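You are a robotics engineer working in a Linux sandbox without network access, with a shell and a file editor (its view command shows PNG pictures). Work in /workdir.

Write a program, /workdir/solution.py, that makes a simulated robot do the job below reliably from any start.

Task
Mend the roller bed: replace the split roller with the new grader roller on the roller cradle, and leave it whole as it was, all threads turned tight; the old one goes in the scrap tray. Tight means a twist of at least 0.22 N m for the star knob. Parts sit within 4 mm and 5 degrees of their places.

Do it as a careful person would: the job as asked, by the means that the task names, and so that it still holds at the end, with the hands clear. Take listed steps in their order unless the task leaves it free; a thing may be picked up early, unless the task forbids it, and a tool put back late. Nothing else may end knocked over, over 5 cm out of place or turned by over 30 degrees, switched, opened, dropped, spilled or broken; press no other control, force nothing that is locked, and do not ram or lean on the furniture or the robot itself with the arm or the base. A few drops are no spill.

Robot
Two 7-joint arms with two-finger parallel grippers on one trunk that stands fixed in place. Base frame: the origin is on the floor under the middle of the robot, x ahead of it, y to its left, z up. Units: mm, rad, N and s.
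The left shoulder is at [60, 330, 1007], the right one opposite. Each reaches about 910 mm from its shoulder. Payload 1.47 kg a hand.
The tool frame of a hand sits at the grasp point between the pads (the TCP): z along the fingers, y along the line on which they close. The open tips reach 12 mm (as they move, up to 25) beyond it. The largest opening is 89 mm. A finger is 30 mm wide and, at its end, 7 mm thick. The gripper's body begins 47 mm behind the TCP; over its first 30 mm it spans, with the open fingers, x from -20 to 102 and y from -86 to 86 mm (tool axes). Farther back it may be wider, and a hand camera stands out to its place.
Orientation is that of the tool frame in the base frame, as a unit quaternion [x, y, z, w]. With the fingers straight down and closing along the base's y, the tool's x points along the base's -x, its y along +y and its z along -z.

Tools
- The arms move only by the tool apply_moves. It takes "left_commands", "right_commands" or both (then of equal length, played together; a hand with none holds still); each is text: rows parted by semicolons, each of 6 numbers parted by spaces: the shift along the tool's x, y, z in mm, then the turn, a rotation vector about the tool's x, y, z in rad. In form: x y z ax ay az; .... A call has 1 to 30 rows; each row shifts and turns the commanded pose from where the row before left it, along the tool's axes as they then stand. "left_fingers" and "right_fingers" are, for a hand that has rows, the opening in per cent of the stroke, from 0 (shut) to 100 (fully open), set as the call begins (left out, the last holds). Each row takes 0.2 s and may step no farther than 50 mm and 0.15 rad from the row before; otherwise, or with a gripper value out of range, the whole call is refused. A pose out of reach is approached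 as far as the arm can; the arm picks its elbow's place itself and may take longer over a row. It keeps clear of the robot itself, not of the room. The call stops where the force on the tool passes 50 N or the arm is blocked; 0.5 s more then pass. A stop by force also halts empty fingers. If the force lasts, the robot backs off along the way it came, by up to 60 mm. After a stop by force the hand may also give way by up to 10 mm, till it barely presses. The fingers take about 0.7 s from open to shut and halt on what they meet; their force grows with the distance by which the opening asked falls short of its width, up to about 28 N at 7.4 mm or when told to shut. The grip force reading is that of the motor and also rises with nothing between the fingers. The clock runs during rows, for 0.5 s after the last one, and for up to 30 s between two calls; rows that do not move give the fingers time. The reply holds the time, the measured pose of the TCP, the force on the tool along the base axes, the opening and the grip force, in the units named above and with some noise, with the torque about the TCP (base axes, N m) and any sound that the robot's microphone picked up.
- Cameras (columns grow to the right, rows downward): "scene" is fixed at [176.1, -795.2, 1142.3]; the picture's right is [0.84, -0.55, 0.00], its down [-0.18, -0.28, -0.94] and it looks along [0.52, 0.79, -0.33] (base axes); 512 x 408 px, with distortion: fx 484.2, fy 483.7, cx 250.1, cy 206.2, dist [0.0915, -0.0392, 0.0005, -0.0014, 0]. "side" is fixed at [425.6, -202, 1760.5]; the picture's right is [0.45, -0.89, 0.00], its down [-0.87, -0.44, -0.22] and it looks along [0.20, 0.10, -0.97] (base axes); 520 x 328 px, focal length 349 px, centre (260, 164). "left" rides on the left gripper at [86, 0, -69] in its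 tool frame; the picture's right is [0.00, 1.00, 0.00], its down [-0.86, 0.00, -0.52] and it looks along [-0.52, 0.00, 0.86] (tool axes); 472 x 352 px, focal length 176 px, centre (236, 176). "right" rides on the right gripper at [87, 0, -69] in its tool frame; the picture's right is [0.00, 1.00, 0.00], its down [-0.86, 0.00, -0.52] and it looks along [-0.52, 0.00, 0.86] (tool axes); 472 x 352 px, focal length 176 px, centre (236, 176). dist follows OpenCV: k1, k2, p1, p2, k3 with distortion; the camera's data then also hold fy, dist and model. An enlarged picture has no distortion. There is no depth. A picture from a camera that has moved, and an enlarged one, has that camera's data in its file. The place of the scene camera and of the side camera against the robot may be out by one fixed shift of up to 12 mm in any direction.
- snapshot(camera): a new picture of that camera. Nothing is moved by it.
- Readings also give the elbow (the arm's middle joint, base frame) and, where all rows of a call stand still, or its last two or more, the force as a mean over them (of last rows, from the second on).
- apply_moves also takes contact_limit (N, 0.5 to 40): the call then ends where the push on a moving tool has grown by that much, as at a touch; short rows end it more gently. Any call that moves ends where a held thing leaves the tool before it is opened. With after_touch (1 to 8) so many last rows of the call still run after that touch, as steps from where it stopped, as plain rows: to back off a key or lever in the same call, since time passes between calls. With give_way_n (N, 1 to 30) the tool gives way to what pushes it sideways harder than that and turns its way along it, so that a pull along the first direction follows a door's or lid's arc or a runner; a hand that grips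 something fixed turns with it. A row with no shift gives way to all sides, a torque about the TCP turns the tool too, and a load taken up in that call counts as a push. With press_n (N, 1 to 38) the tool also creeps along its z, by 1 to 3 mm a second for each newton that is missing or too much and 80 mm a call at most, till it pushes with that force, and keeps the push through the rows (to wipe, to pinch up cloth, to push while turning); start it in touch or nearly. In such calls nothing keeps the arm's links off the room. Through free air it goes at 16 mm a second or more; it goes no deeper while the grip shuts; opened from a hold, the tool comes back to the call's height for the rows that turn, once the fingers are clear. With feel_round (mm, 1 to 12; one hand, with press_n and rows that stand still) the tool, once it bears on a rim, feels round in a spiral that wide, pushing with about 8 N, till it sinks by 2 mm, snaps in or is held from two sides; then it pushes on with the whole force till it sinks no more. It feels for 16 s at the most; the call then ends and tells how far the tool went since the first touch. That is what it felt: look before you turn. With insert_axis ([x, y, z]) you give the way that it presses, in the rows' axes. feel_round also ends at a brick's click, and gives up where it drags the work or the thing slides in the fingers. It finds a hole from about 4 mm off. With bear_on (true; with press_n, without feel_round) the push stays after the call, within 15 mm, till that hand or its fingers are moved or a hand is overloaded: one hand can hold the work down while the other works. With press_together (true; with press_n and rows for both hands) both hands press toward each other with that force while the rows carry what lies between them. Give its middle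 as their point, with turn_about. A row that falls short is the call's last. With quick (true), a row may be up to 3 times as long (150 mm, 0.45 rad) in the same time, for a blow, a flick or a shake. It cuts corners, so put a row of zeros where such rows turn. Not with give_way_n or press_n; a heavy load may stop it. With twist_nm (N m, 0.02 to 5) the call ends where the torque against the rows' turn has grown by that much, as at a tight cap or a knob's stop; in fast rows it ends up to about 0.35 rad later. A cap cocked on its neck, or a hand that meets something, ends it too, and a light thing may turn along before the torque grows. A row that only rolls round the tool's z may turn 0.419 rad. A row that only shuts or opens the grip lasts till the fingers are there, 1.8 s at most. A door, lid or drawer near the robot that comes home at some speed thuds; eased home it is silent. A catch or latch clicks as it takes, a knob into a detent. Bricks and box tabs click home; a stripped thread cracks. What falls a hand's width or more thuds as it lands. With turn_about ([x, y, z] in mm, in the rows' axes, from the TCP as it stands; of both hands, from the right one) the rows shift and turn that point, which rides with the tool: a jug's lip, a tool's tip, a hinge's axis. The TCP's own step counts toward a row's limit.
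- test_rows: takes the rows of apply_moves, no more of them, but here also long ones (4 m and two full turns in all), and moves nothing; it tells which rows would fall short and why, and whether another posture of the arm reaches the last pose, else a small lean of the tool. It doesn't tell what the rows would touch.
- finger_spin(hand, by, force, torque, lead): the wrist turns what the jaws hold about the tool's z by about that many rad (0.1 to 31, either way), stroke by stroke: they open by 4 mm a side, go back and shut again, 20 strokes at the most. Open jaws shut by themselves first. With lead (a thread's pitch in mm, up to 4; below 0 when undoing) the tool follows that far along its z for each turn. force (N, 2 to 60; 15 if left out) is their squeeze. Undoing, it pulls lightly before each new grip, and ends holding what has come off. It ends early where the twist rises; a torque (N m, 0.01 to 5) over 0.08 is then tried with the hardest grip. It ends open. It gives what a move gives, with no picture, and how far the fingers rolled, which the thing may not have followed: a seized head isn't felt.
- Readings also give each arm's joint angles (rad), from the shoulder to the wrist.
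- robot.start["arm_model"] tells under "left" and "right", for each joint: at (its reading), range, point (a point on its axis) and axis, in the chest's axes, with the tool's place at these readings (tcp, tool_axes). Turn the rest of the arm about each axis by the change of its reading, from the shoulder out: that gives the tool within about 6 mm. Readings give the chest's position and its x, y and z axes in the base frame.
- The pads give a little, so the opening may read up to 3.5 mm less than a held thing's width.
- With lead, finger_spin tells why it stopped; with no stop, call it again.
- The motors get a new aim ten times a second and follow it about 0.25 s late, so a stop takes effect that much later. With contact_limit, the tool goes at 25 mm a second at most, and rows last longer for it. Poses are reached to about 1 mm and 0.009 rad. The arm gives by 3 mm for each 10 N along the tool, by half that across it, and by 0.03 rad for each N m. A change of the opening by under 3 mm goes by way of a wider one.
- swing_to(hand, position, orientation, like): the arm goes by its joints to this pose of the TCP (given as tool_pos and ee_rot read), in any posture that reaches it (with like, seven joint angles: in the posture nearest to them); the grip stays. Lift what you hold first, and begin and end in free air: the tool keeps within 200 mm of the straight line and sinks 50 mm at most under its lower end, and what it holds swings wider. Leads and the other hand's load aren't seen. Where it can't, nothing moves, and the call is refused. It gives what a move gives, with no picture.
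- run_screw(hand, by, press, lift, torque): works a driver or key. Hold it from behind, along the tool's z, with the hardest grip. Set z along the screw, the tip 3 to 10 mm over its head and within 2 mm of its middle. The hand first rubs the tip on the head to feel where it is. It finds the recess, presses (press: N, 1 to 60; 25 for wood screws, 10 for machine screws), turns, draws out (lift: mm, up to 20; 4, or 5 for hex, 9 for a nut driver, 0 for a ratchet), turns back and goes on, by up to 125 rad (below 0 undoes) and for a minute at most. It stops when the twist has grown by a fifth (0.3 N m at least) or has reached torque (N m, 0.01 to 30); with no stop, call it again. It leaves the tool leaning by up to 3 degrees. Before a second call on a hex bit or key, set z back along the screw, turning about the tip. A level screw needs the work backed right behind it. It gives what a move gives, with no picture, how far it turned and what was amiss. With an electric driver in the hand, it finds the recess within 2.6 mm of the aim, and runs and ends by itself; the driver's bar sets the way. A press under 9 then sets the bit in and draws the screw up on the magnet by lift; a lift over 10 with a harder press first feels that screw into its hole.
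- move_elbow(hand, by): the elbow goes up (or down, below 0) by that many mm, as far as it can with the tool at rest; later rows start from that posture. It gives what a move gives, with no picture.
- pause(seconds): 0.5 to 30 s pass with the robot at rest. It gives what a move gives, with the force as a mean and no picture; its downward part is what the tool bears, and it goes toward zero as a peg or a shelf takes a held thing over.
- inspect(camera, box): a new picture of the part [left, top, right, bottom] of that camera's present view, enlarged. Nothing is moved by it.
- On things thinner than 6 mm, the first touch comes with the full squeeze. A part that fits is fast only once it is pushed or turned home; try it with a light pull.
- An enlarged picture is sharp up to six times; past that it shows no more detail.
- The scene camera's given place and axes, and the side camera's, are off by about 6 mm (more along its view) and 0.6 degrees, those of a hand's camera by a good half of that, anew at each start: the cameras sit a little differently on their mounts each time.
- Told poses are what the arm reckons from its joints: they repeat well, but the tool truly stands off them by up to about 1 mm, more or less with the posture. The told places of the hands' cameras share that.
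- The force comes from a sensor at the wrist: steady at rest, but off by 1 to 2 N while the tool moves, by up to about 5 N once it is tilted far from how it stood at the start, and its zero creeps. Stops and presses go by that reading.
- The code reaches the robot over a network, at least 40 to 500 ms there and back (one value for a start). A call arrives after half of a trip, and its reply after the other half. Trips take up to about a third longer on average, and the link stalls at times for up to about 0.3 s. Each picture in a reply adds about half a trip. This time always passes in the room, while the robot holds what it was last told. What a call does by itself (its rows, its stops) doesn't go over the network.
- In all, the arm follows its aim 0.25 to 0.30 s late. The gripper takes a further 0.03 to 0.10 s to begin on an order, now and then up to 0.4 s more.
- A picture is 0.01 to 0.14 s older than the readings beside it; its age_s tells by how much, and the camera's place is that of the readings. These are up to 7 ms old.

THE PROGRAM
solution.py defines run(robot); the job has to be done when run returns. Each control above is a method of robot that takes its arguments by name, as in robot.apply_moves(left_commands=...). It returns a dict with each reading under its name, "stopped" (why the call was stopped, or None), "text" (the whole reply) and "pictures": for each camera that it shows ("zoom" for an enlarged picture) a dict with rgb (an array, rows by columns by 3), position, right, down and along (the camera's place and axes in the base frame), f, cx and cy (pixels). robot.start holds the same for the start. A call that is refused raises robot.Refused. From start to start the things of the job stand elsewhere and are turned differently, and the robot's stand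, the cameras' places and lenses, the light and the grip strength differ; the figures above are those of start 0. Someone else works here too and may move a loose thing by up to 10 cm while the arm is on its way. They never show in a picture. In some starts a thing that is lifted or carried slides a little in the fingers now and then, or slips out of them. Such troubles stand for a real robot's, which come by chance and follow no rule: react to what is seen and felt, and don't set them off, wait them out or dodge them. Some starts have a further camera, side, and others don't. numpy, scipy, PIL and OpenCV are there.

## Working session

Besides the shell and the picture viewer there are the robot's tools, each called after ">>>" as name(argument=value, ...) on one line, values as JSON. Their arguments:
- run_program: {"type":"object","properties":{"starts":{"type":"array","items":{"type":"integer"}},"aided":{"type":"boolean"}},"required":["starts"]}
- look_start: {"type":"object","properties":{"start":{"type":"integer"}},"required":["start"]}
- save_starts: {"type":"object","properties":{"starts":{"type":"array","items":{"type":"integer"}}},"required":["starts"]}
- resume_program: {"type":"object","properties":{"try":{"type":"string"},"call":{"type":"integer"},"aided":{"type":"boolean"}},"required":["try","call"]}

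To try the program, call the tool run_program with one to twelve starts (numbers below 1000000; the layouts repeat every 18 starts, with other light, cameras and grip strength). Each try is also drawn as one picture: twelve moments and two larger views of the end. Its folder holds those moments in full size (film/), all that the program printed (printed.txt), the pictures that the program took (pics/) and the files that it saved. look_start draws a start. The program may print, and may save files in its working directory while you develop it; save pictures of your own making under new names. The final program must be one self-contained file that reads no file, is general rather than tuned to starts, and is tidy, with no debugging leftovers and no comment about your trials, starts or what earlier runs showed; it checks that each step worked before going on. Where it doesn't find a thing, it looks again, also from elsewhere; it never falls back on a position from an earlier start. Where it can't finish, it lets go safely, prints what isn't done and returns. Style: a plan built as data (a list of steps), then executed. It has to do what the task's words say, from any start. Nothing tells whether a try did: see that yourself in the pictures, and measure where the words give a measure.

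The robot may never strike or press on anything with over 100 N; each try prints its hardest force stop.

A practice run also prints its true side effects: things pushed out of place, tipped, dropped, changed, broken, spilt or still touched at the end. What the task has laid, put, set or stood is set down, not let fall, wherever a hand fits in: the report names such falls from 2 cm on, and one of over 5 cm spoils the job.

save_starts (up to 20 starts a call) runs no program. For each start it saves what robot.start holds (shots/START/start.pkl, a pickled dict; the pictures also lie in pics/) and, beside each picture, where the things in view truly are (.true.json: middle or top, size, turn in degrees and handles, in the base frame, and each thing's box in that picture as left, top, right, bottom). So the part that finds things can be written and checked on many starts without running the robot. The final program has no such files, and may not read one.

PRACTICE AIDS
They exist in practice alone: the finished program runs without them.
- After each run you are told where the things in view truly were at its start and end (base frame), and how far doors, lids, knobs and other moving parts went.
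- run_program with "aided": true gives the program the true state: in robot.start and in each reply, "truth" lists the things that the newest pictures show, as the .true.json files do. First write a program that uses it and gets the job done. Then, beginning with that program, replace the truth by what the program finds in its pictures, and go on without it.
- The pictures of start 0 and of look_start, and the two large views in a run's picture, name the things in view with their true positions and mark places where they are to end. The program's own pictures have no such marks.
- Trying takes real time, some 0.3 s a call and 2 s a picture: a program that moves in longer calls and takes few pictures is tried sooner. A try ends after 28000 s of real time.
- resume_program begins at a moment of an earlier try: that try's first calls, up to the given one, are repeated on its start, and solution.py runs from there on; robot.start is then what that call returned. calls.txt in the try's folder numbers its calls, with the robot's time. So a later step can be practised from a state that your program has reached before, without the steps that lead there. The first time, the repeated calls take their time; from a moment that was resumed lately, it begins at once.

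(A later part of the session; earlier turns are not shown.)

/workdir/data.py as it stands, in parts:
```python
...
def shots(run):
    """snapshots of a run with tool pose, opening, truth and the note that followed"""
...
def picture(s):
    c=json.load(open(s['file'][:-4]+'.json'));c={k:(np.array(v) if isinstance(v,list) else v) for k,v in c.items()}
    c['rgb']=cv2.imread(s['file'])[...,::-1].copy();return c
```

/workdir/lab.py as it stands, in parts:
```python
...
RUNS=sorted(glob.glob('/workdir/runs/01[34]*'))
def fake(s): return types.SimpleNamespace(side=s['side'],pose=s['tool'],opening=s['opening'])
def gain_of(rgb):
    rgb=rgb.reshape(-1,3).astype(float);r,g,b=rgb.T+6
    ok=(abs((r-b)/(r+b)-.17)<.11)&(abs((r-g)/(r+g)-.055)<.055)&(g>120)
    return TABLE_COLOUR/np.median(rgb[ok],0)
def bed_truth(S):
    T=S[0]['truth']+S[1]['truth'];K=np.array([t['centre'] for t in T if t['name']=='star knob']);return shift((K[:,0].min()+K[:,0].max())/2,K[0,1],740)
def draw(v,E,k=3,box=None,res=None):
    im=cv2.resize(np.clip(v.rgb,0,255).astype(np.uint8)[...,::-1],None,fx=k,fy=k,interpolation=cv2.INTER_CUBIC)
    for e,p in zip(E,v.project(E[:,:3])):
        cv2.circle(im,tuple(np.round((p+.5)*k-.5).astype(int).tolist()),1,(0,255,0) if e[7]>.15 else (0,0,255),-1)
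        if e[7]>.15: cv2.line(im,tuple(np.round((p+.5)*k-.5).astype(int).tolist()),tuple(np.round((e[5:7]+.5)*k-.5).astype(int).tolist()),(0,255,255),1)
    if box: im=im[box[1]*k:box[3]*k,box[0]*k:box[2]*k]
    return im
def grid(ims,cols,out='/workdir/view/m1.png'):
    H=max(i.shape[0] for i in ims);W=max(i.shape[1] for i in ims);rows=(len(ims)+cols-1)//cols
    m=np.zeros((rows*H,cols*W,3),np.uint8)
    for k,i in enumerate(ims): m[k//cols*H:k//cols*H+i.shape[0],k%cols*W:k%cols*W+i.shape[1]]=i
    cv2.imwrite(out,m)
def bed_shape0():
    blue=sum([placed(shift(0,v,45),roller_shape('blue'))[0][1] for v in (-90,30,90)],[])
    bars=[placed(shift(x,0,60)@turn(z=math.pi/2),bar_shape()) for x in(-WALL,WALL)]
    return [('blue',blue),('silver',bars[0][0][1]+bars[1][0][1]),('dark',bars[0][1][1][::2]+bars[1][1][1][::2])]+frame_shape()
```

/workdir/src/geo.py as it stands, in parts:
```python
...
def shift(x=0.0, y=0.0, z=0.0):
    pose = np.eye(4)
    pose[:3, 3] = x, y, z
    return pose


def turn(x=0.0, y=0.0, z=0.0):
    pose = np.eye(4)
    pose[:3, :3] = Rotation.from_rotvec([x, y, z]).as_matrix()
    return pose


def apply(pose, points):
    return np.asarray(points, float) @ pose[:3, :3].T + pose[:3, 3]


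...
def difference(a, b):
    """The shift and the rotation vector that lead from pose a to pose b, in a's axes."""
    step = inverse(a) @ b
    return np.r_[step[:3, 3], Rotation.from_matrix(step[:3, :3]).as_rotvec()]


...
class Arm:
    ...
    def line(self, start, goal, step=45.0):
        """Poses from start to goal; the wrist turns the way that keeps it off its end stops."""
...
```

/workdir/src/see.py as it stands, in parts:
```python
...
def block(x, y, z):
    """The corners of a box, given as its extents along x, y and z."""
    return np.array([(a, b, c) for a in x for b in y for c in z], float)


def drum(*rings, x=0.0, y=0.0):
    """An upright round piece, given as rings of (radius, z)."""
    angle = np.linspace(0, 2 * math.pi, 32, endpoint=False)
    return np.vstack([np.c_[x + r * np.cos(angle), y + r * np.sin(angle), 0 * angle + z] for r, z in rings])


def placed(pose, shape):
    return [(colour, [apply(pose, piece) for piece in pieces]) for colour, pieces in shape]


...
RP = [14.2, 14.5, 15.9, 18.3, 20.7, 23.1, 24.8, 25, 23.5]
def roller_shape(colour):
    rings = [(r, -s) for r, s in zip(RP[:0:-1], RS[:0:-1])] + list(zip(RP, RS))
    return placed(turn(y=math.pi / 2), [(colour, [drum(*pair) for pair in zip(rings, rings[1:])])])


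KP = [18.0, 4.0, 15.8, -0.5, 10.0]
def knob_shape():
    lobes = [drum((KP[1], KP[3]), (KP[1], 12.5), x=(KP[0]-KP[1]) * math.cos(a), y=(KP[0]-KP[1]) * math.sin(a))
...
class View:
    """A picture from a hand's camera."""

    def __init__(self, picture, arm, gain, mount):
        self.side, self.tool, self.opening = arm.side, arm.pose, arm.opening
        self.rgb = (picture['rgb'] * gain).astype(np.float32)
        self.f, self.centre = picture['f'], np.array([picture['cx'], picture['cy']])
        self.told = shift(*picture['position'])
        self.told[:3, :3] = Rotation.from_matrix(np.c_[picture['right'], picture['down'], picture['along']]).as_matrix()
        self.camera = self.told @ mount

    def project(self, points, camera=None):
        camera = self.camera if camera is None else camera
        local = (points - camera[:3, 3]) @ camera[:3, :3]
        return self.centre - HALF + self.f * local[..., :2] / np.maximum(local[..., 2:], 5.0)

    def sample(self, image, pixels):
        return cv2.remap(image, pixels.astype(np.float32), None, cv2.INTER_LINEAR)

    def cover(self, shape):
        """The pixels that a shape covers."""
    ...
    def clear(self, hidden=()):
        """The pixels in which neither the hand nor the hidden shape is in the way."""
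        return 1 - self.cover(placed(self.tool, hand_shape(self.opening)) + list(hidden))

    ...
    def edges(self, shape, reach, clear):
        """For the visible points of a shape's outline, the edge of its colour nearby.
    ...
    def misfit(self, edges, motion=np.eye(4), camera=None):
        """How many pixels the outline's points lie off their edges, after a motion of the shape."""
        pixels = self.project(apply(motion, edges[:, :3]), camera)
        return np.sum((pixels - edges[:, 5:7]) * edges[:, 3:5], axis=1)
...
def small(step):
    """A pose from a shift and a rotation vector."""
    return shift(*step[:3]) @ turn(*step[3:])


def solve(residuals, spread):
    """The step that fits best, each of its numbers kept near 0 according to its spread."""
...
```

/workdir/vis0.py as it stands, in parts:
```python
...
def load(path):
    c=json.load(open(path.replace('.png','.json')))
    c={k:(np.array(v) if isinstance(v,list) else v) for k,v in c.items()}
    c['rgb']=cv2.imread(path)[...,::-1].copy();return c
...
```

```bash
cd /workdir && python3 - <<'E'
s=open('src/see.py').read()
a=s.index('RS = [');b=s.index('KP = ')
s=s[:a]+'''def roller_shape(colour):
    half = [(14.5, 10), (15.9, 20), (18.3, 30), (21.0, 38), (23.4, 46), (25.3, 52), (25.4, 54.5), (24.2, 57.8)]
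    rings = [(r, -s) for r, s in half[::-1]] + [(14.1, 0)] + half
    return placed(turn(y=math.pi / 2), [(colour, [drum(*pair) for pair in zip(rings, rings[1:])])])


'''+s[b:]
a=s.index('    def __init__(self, picture, arm, gain, mount)');b=s.index('    def project(')
s=s[:a]+'''    def __init__(self, picture, arm, gain, mount):
        self.side, self.tool, self.opening = arm.side, arm.pose, arm.opening
        self.rgb = (picture['rgb'] * gain).astype(np.float32)
        self.f, self.centre = picture['f'], np.array([picture['cx'], picture['cy']])
        self.camera = self.tool @ mount

'''+s[b:]
open('src/see.py','w').write(s)
E
cat >> lab.py <<'E'
NOM=shift(86.6,0,-69.4);NOM[:3,:3]=Rotation.from_matrix(np.c_[[0,1,0],[-.8565,0,-.5162],[-.5162,0,.8565]]).as_matrix()
import pickle
def true_mounts():
    if os.path.exists('/tmp/mounts.pkl'): M=pickle.load(open('/tmp/mounts.pkl','rb'))
    else: M={}
    for r in RUNS:
        if (r,'left') in M: continue
        S=shots(r);B=bed_truth(S)
        for side,ss in(('left',[S[0]]+S[2:5]),('right',[S[1]]+S[5:8])):
            g=gain_of(picture(ss[0])['rgb']);m=NOM;V=[View(picture(s),fake(s),g,m) for s in ss]
            for reach in(10,5,2.5,2.5):
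                Es=[v.edges(placed(B,bed_shape0()),reach,v.clear()) for v in V]
                x=solve(lambda x:(np.concatenate([v.misfit(E,camera=v.camera@small(x)) for v,E in zip(V,Es)]),np.concatenate([E[:,7] for E in Es])),[5,5,5,.02,.02,.02]);m=m@small(x)
                for v in V: v.camera=v.tool@m
            M[r,side]=m,g
        pickle.dump(M,open('/tmp/mounts.pkl','wb'))
    return M
E
cat > /tmp/t3.py <<'E'
exec(open('/workdir/lab.py').read())
M=true_mounts();ims=[]
for k,(r,side) in enumerate(M):
    print(r[-7:],side,difference(NOM,M[r,side][0])*[1,1,1,100,100,100])
# finger outline in the plane x=15 of the tool, several cameras
def fing(r,i,x):
    s=shots(r)[i];m,g=M[r,s['side']];v=View(picture(s),fake(s),g,m)
    Z,Y=np.meshgrid(np.arange(-50,35,0.2),np.arange(-75,75,0.2),indexing='ij')
    im=v.sample(v.rgb,v.project(apply(v.tool,np.stack([np.full_like(Y,x),Y,Z],-1))));im=(255*np.clip(im/255,0,1)**.55).astype(np.uint8)[...,::-1].copy()
    for y in range(-70,75,10): cv2.line(im,((y+75)*5,0),((y+75)*5,425),(0,255,255) if y else (0,0,255),1)
    for z in range(-40,35,10): cv2.line(im,(0,(z+50)*5),(750,(z+50)*5),(0,255,255) if z else (0,0,255),1)
    cv2.putText(im,str(s['opening']),(10,410),0,0.7,(255,0,0),2);return im
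grid([fing(RUNS[3],2,15),fing(RUNS[4],2,15),fing(RUNS[3],9,15),fing(RUNS[4],9,15),fing(RUNS[3],13,15),fing(RUNS[3],26,15)],2)
E
time python3 /tmp/t3.py
```

```text
start14 left [-2.67  0.02 -2.17 -0.5  -0.05  0.08]
start14 right [-1.16 -6.91 -5.44  0.15 -0.35  0.35]
_start7 left [ 2.82  1.61 -1.76 -0.77  0.78  0.92]
_start7 right [ 3.09  1.04  5.33 -1.08 -0.13 -0.31]
start19 left [-0.94 -9.18 -5.65 -0.15  0.28  0.08]
start19 right [-1.77 -1.57  1.44  0.32 -0.46  0.39]
start20 left [ 0.34 -0.18 -6.58 -0.5   0.54 -0.12]
start20 right [-0.5   2.65  1.72  0.17  0.44 -0.09]
start21 left [ 1.2   3.2  -2.58 -0.11 -0.13  0.57]
start21 right [-1.23  1.85 -5.84 -0.    0.24  0.19]
start22 left [ 2.72 -1.52 -0.12 -0.28  0.15  0.12]
start22 right [ 0.87 -2.36 -0.67 -0.08  0.18  0.32]
start24 left [ 2.38  0.88 -3.23 -0.09 -0.28  0.14]
start24 right [ 1.31  1.19 11.77  0.49  0.06  0.48]
start26 left [ 2.28 -0.67  1.91  0.08 -0.65  0.4 ]
start26 right [ 0.26  0.97 -2.29 -0.08  0.46 -0.25]
start27 left [ 0.98 -0.96 -7.91 -0.18 -0.06  0.22]
start27 right [ 5.84 -2.15 -0.84 -0.61  0.11  0.27]
start28 left [ 0.4   0.61 -3.32  0.25 -0.37 -0.18]
start28 right [ 1.23 -0.06  4.83  0.23 -0.55  0.37]
start30 left [ 3.42 -0.98  1.72 -0.26  0.42  0.23]
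start30 right [-0.23 -3.7   4.87 -0.23 -0.05 -0.09]
start31 left [ 2.03 -0.6  -2.99 -0.46 -0.66 -0.27]
start31 right [-1.95 -3.96 -4.33 -0.46  0.14 -0.08]
start33 left [0.09 1.89 0.29 0.08 0.19 0.08]
start33 right [ 1.29 -2.84 -4.45 -0.12  0.16 -0.6 ]
start35 left [ 1.    0.62  2.66 -0.23  0.18 -0.33]
start35 right [-2.24 -0.33  4.39  0.13 -0.5   0.11]
real	0m8.429s
user	0m8.420s
sys	0m0.165s
```

View /workdir/view/m1.png

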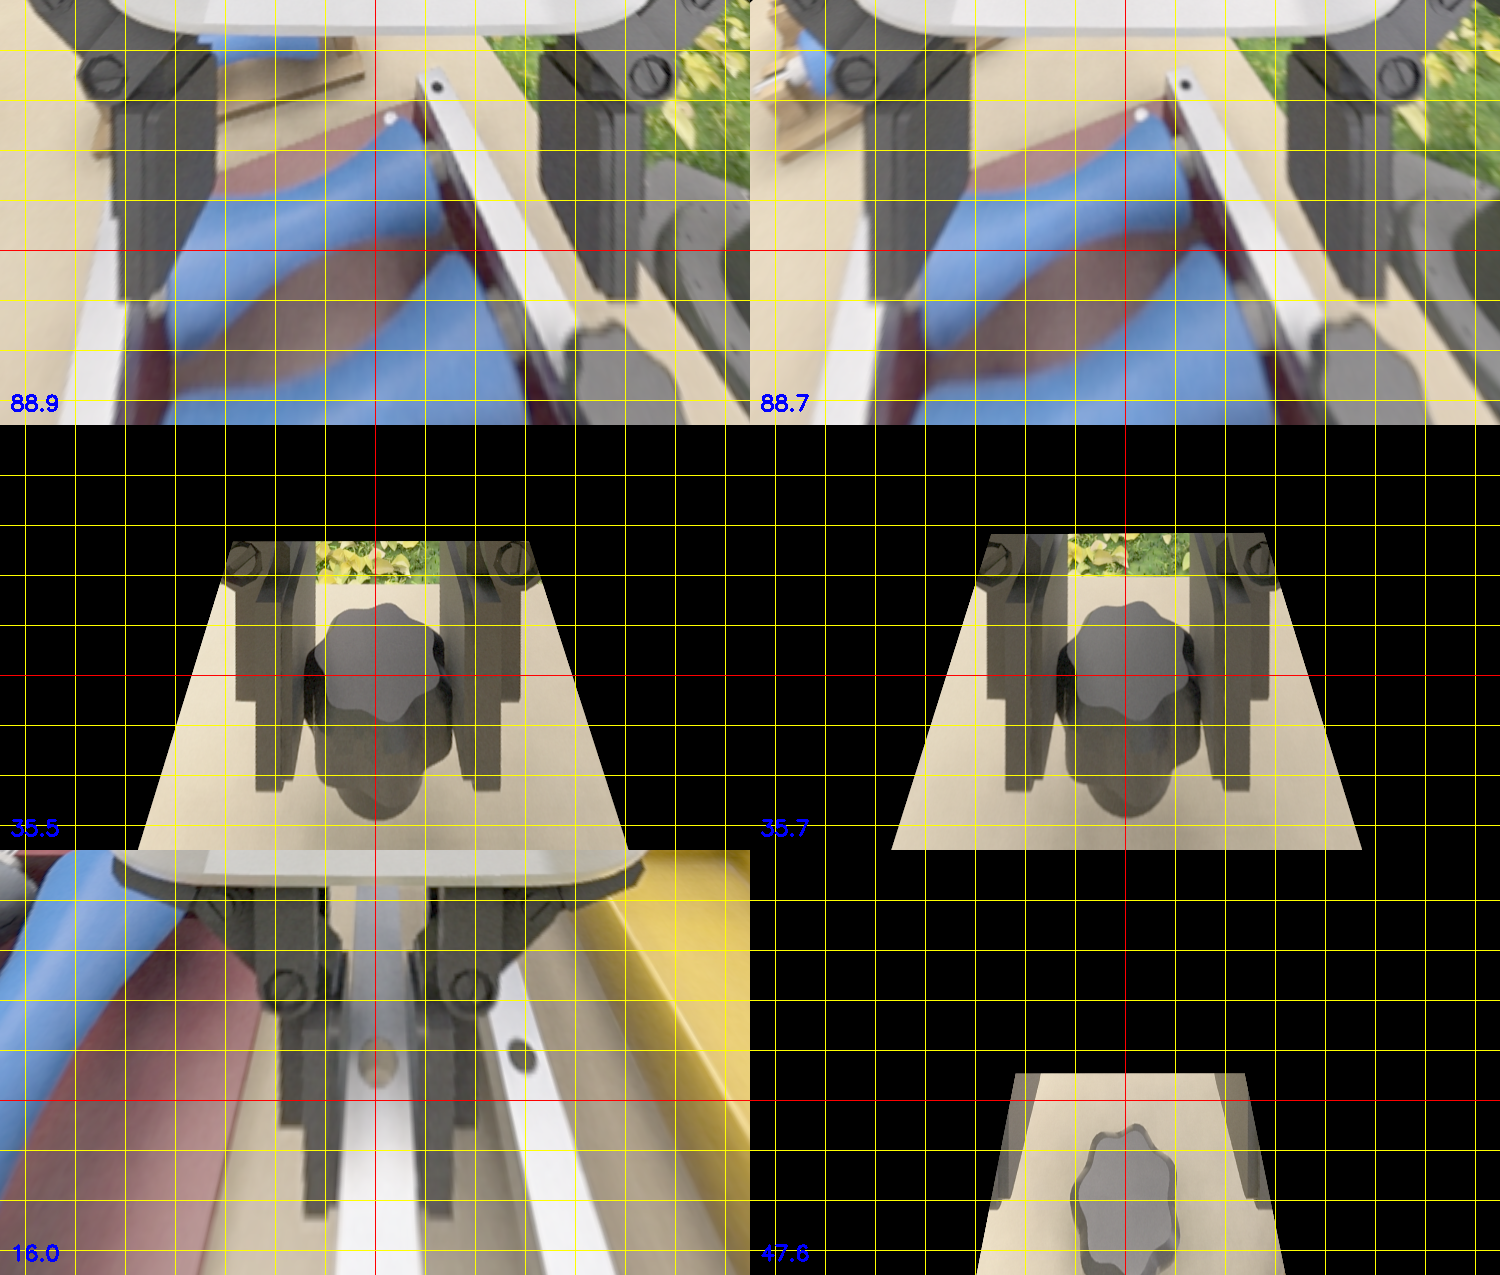

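```bash
cd /workdir && cat >> src/see.py <<'E'

FP=[15,44.4,51.6,10]
def finger_shape():
    """The ends of the wide-open fingers."""
    return [('dark', [block((-FP[0], FP[0]), (side * FP[1], side * FP[2]), (-40, FP[3])) for side in (-1, 1)])]
E
cat > /tmp/t4.py <<'E'
exec(open('/workdir/lab.py').read())
M=true_mounts();V=[]
HID=[(None,[block((-40,40),(-90,90),(-90,-48)),block((0,30),(-70,70),(-50,-28))])]
for r in RUNS:
    for s in shots(r)[:8]:
        m,g=M[r,s['side']];v=View(picture(s),fake(s),g,m);v.cl=1-v.cover(placed(v.tool,HID));V.append(v)
def score():
    c=0;n=0
    for v in V:
        E=v.edges(placed(v.tool,finger_shape()),3,v.cl);m=v.misfit(E);c+=np.sum(E[:,7]*np.log1p((m/.7)**2));n+=E[:,7].sum()
    return c/n
def tune(P,idx,d=.3):
    for i in idx:
        p=P[i];c=[]
        for k in(-1,0,1): P[i]=p+k*d;c.append(score())
        den=c[0]+c[2]-2*c[1];P[i]=p+d*(np.clip(.5*(c[0]-c[2])/den,-2,2) if den>0 else np.sign(c[0]-c[2]))
    print(np.array(P),score())
for i in range(6): tune(FP,range(4))
grid([draw(v,v.edges(placed(v.tool,finger_shape()),3,v.cl),4,(110,195,360,310)) for v in V[2::15]],2)
E
time python3 /tmp/t4.py
```

```text
[15.6  44.32 51.94 10.09] 0.7766363087640822
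[15.43 44.36 52.03 10.21] 0.758697559872842
[15.32 44.42 52.09 10.31] 0.7445816143924396
[15.22 44.47 52.17 10.41] 0.7310424438241387
[15.14 44.51 52.22 10.49] 0.719356935860191
[15.07 44.55 52.29 10.57] 0.7106537786816607
real	0m8.198s
user	0m8.155s
sys	0m0.276s
```

View /workdir/view/m1.png

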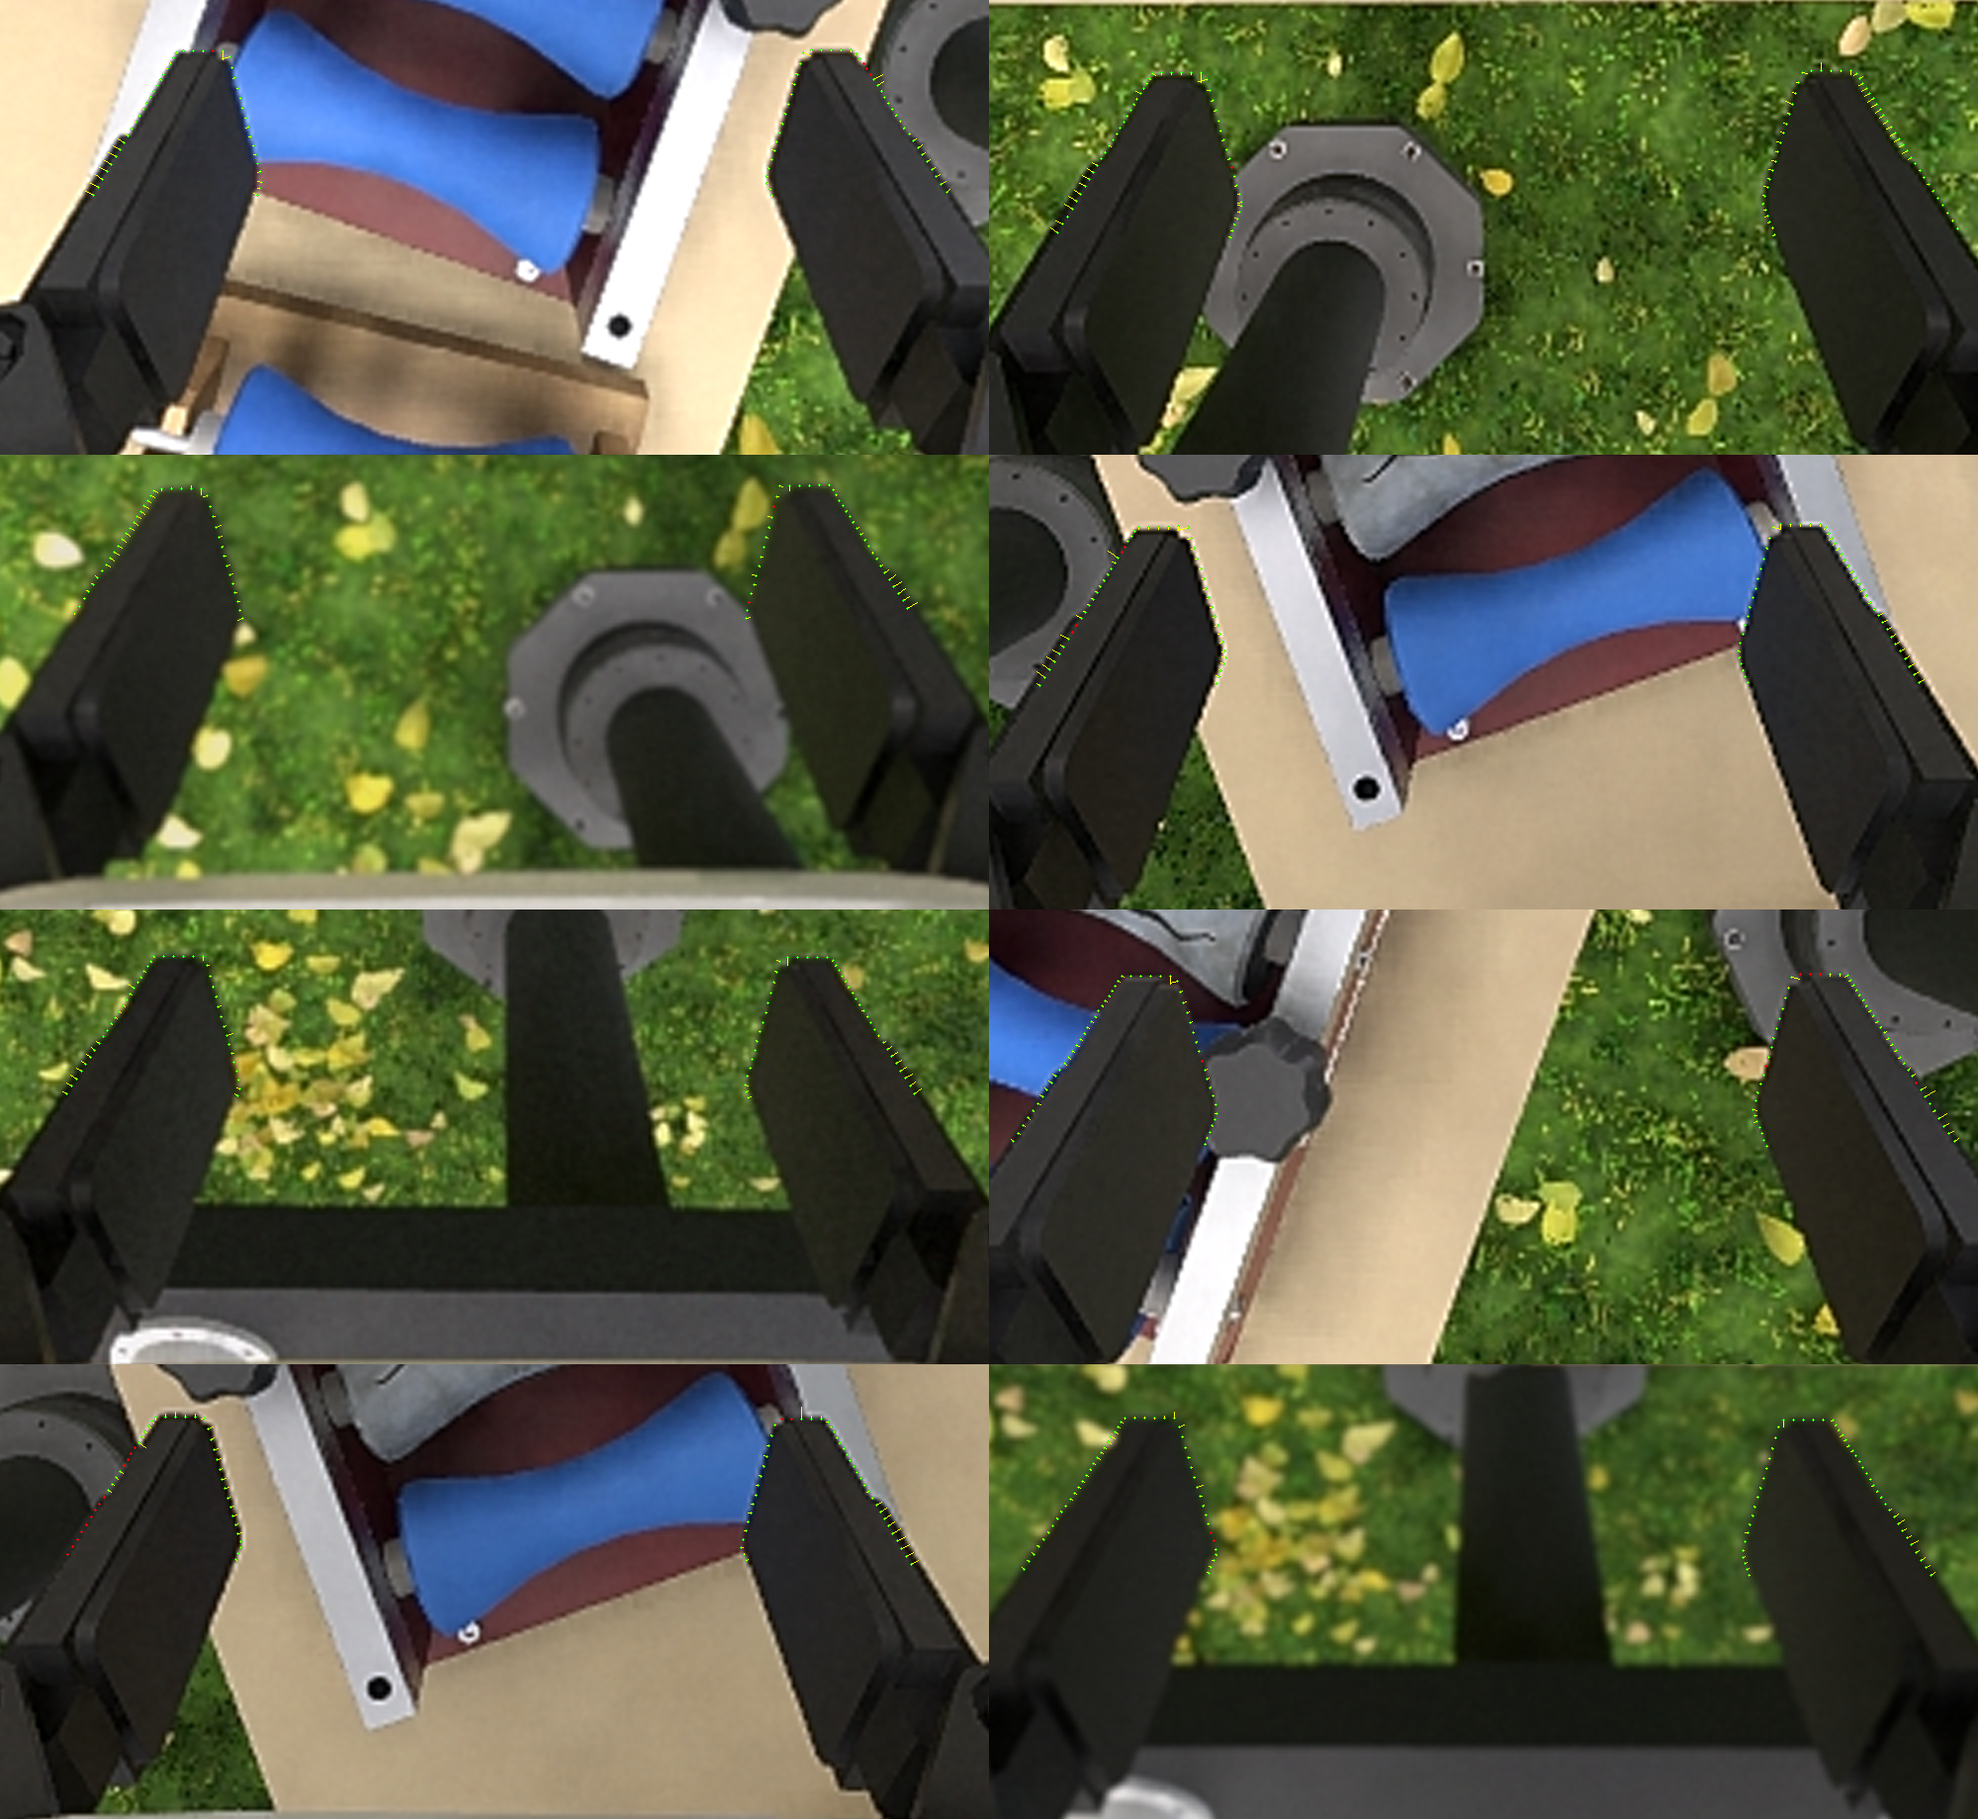

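```bash
cd /workdir && python3 - <<'E'
s=open('src/see.py').read()
a=s.index('FP=[')
s=s[:a]+'''FP=[14,44.4,9, 14.5,47,52,11, 11,55.4,-7]
def finger_shape():
    """The ends of the wide-open fingers."""
    return [('dark', [block((-x, x), (side * inner, side * outer), (-34, tip)) for side in (-1, 1)
                      for x, inner, outer, tip in ((FP[0], FP[1], 47, FP[2]), (FP[3], FP[4], FP[5], FP[6]), (FP[7], 52, FP[8], FP[9]))])]
'''
open('src/see.py','w').write(s)
s=open('/tmp/t4.py').read()
s=s.replace("v.cl=1-v.cover(placed(v.tool,HID))","v.cl=1-v.cover([])").replace("for i in range(6): tune(FP,range(4))","for i in range(10): tune(FP,(0,1,2,3,6,7,9))").replace('V[2::15]','V[2::31]')
open('/tmp/t4.py','w').write(s)
E
time python3 /tmp/t4.py
```

```text
[14.28 44.24  9.6  14.58 47.   52.   11.11 11.6  55.4  -6.7 ] 0.8377109537506182
[13.73 44.13 10.2  15.04 47.   52.   10.81 11.94 55.4  -6.4 ] 0.7144996626861221
[13.54 44.19 10.14 15.12 47.   52.   10.55 12.02 55.4  -5.84] 0.6945049167090124
[13.72 44.23 10.22 15.18 47.   52.   10.48 12.05 55.4  -5.82] 0.6847011558935038
[13.77 44.26 10.29 15.21 47.   52.   10.46 12.05 55.4  -5.81] 0.6853464360352179
[13.84 44.3  10.32 15.22 47.   52.   10.45 12.05 55.4  -5.79] 0.6840064396725594
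[13.91 44.32 10.38 15.22 47.   52.   10.45 12.05 55.4  -5.75] 0.6836346311162931
[13.96 44.35 10.42 15.21 47.   52.   10.47 12.06 55.4  -5.73] 0.6853681414827546
[14.04 44.38 10.45 15.21 47.   52.   10.45 12.06 55.4  -5.75] 0.6848154840255021
[14.07 44.39 10.47 15.21 47.   52.   10.46 12.06 55.4  -5.72] 0.6852811613678235
real	0m27.449s
user	0m27.367s
sys	0m0.246s
```

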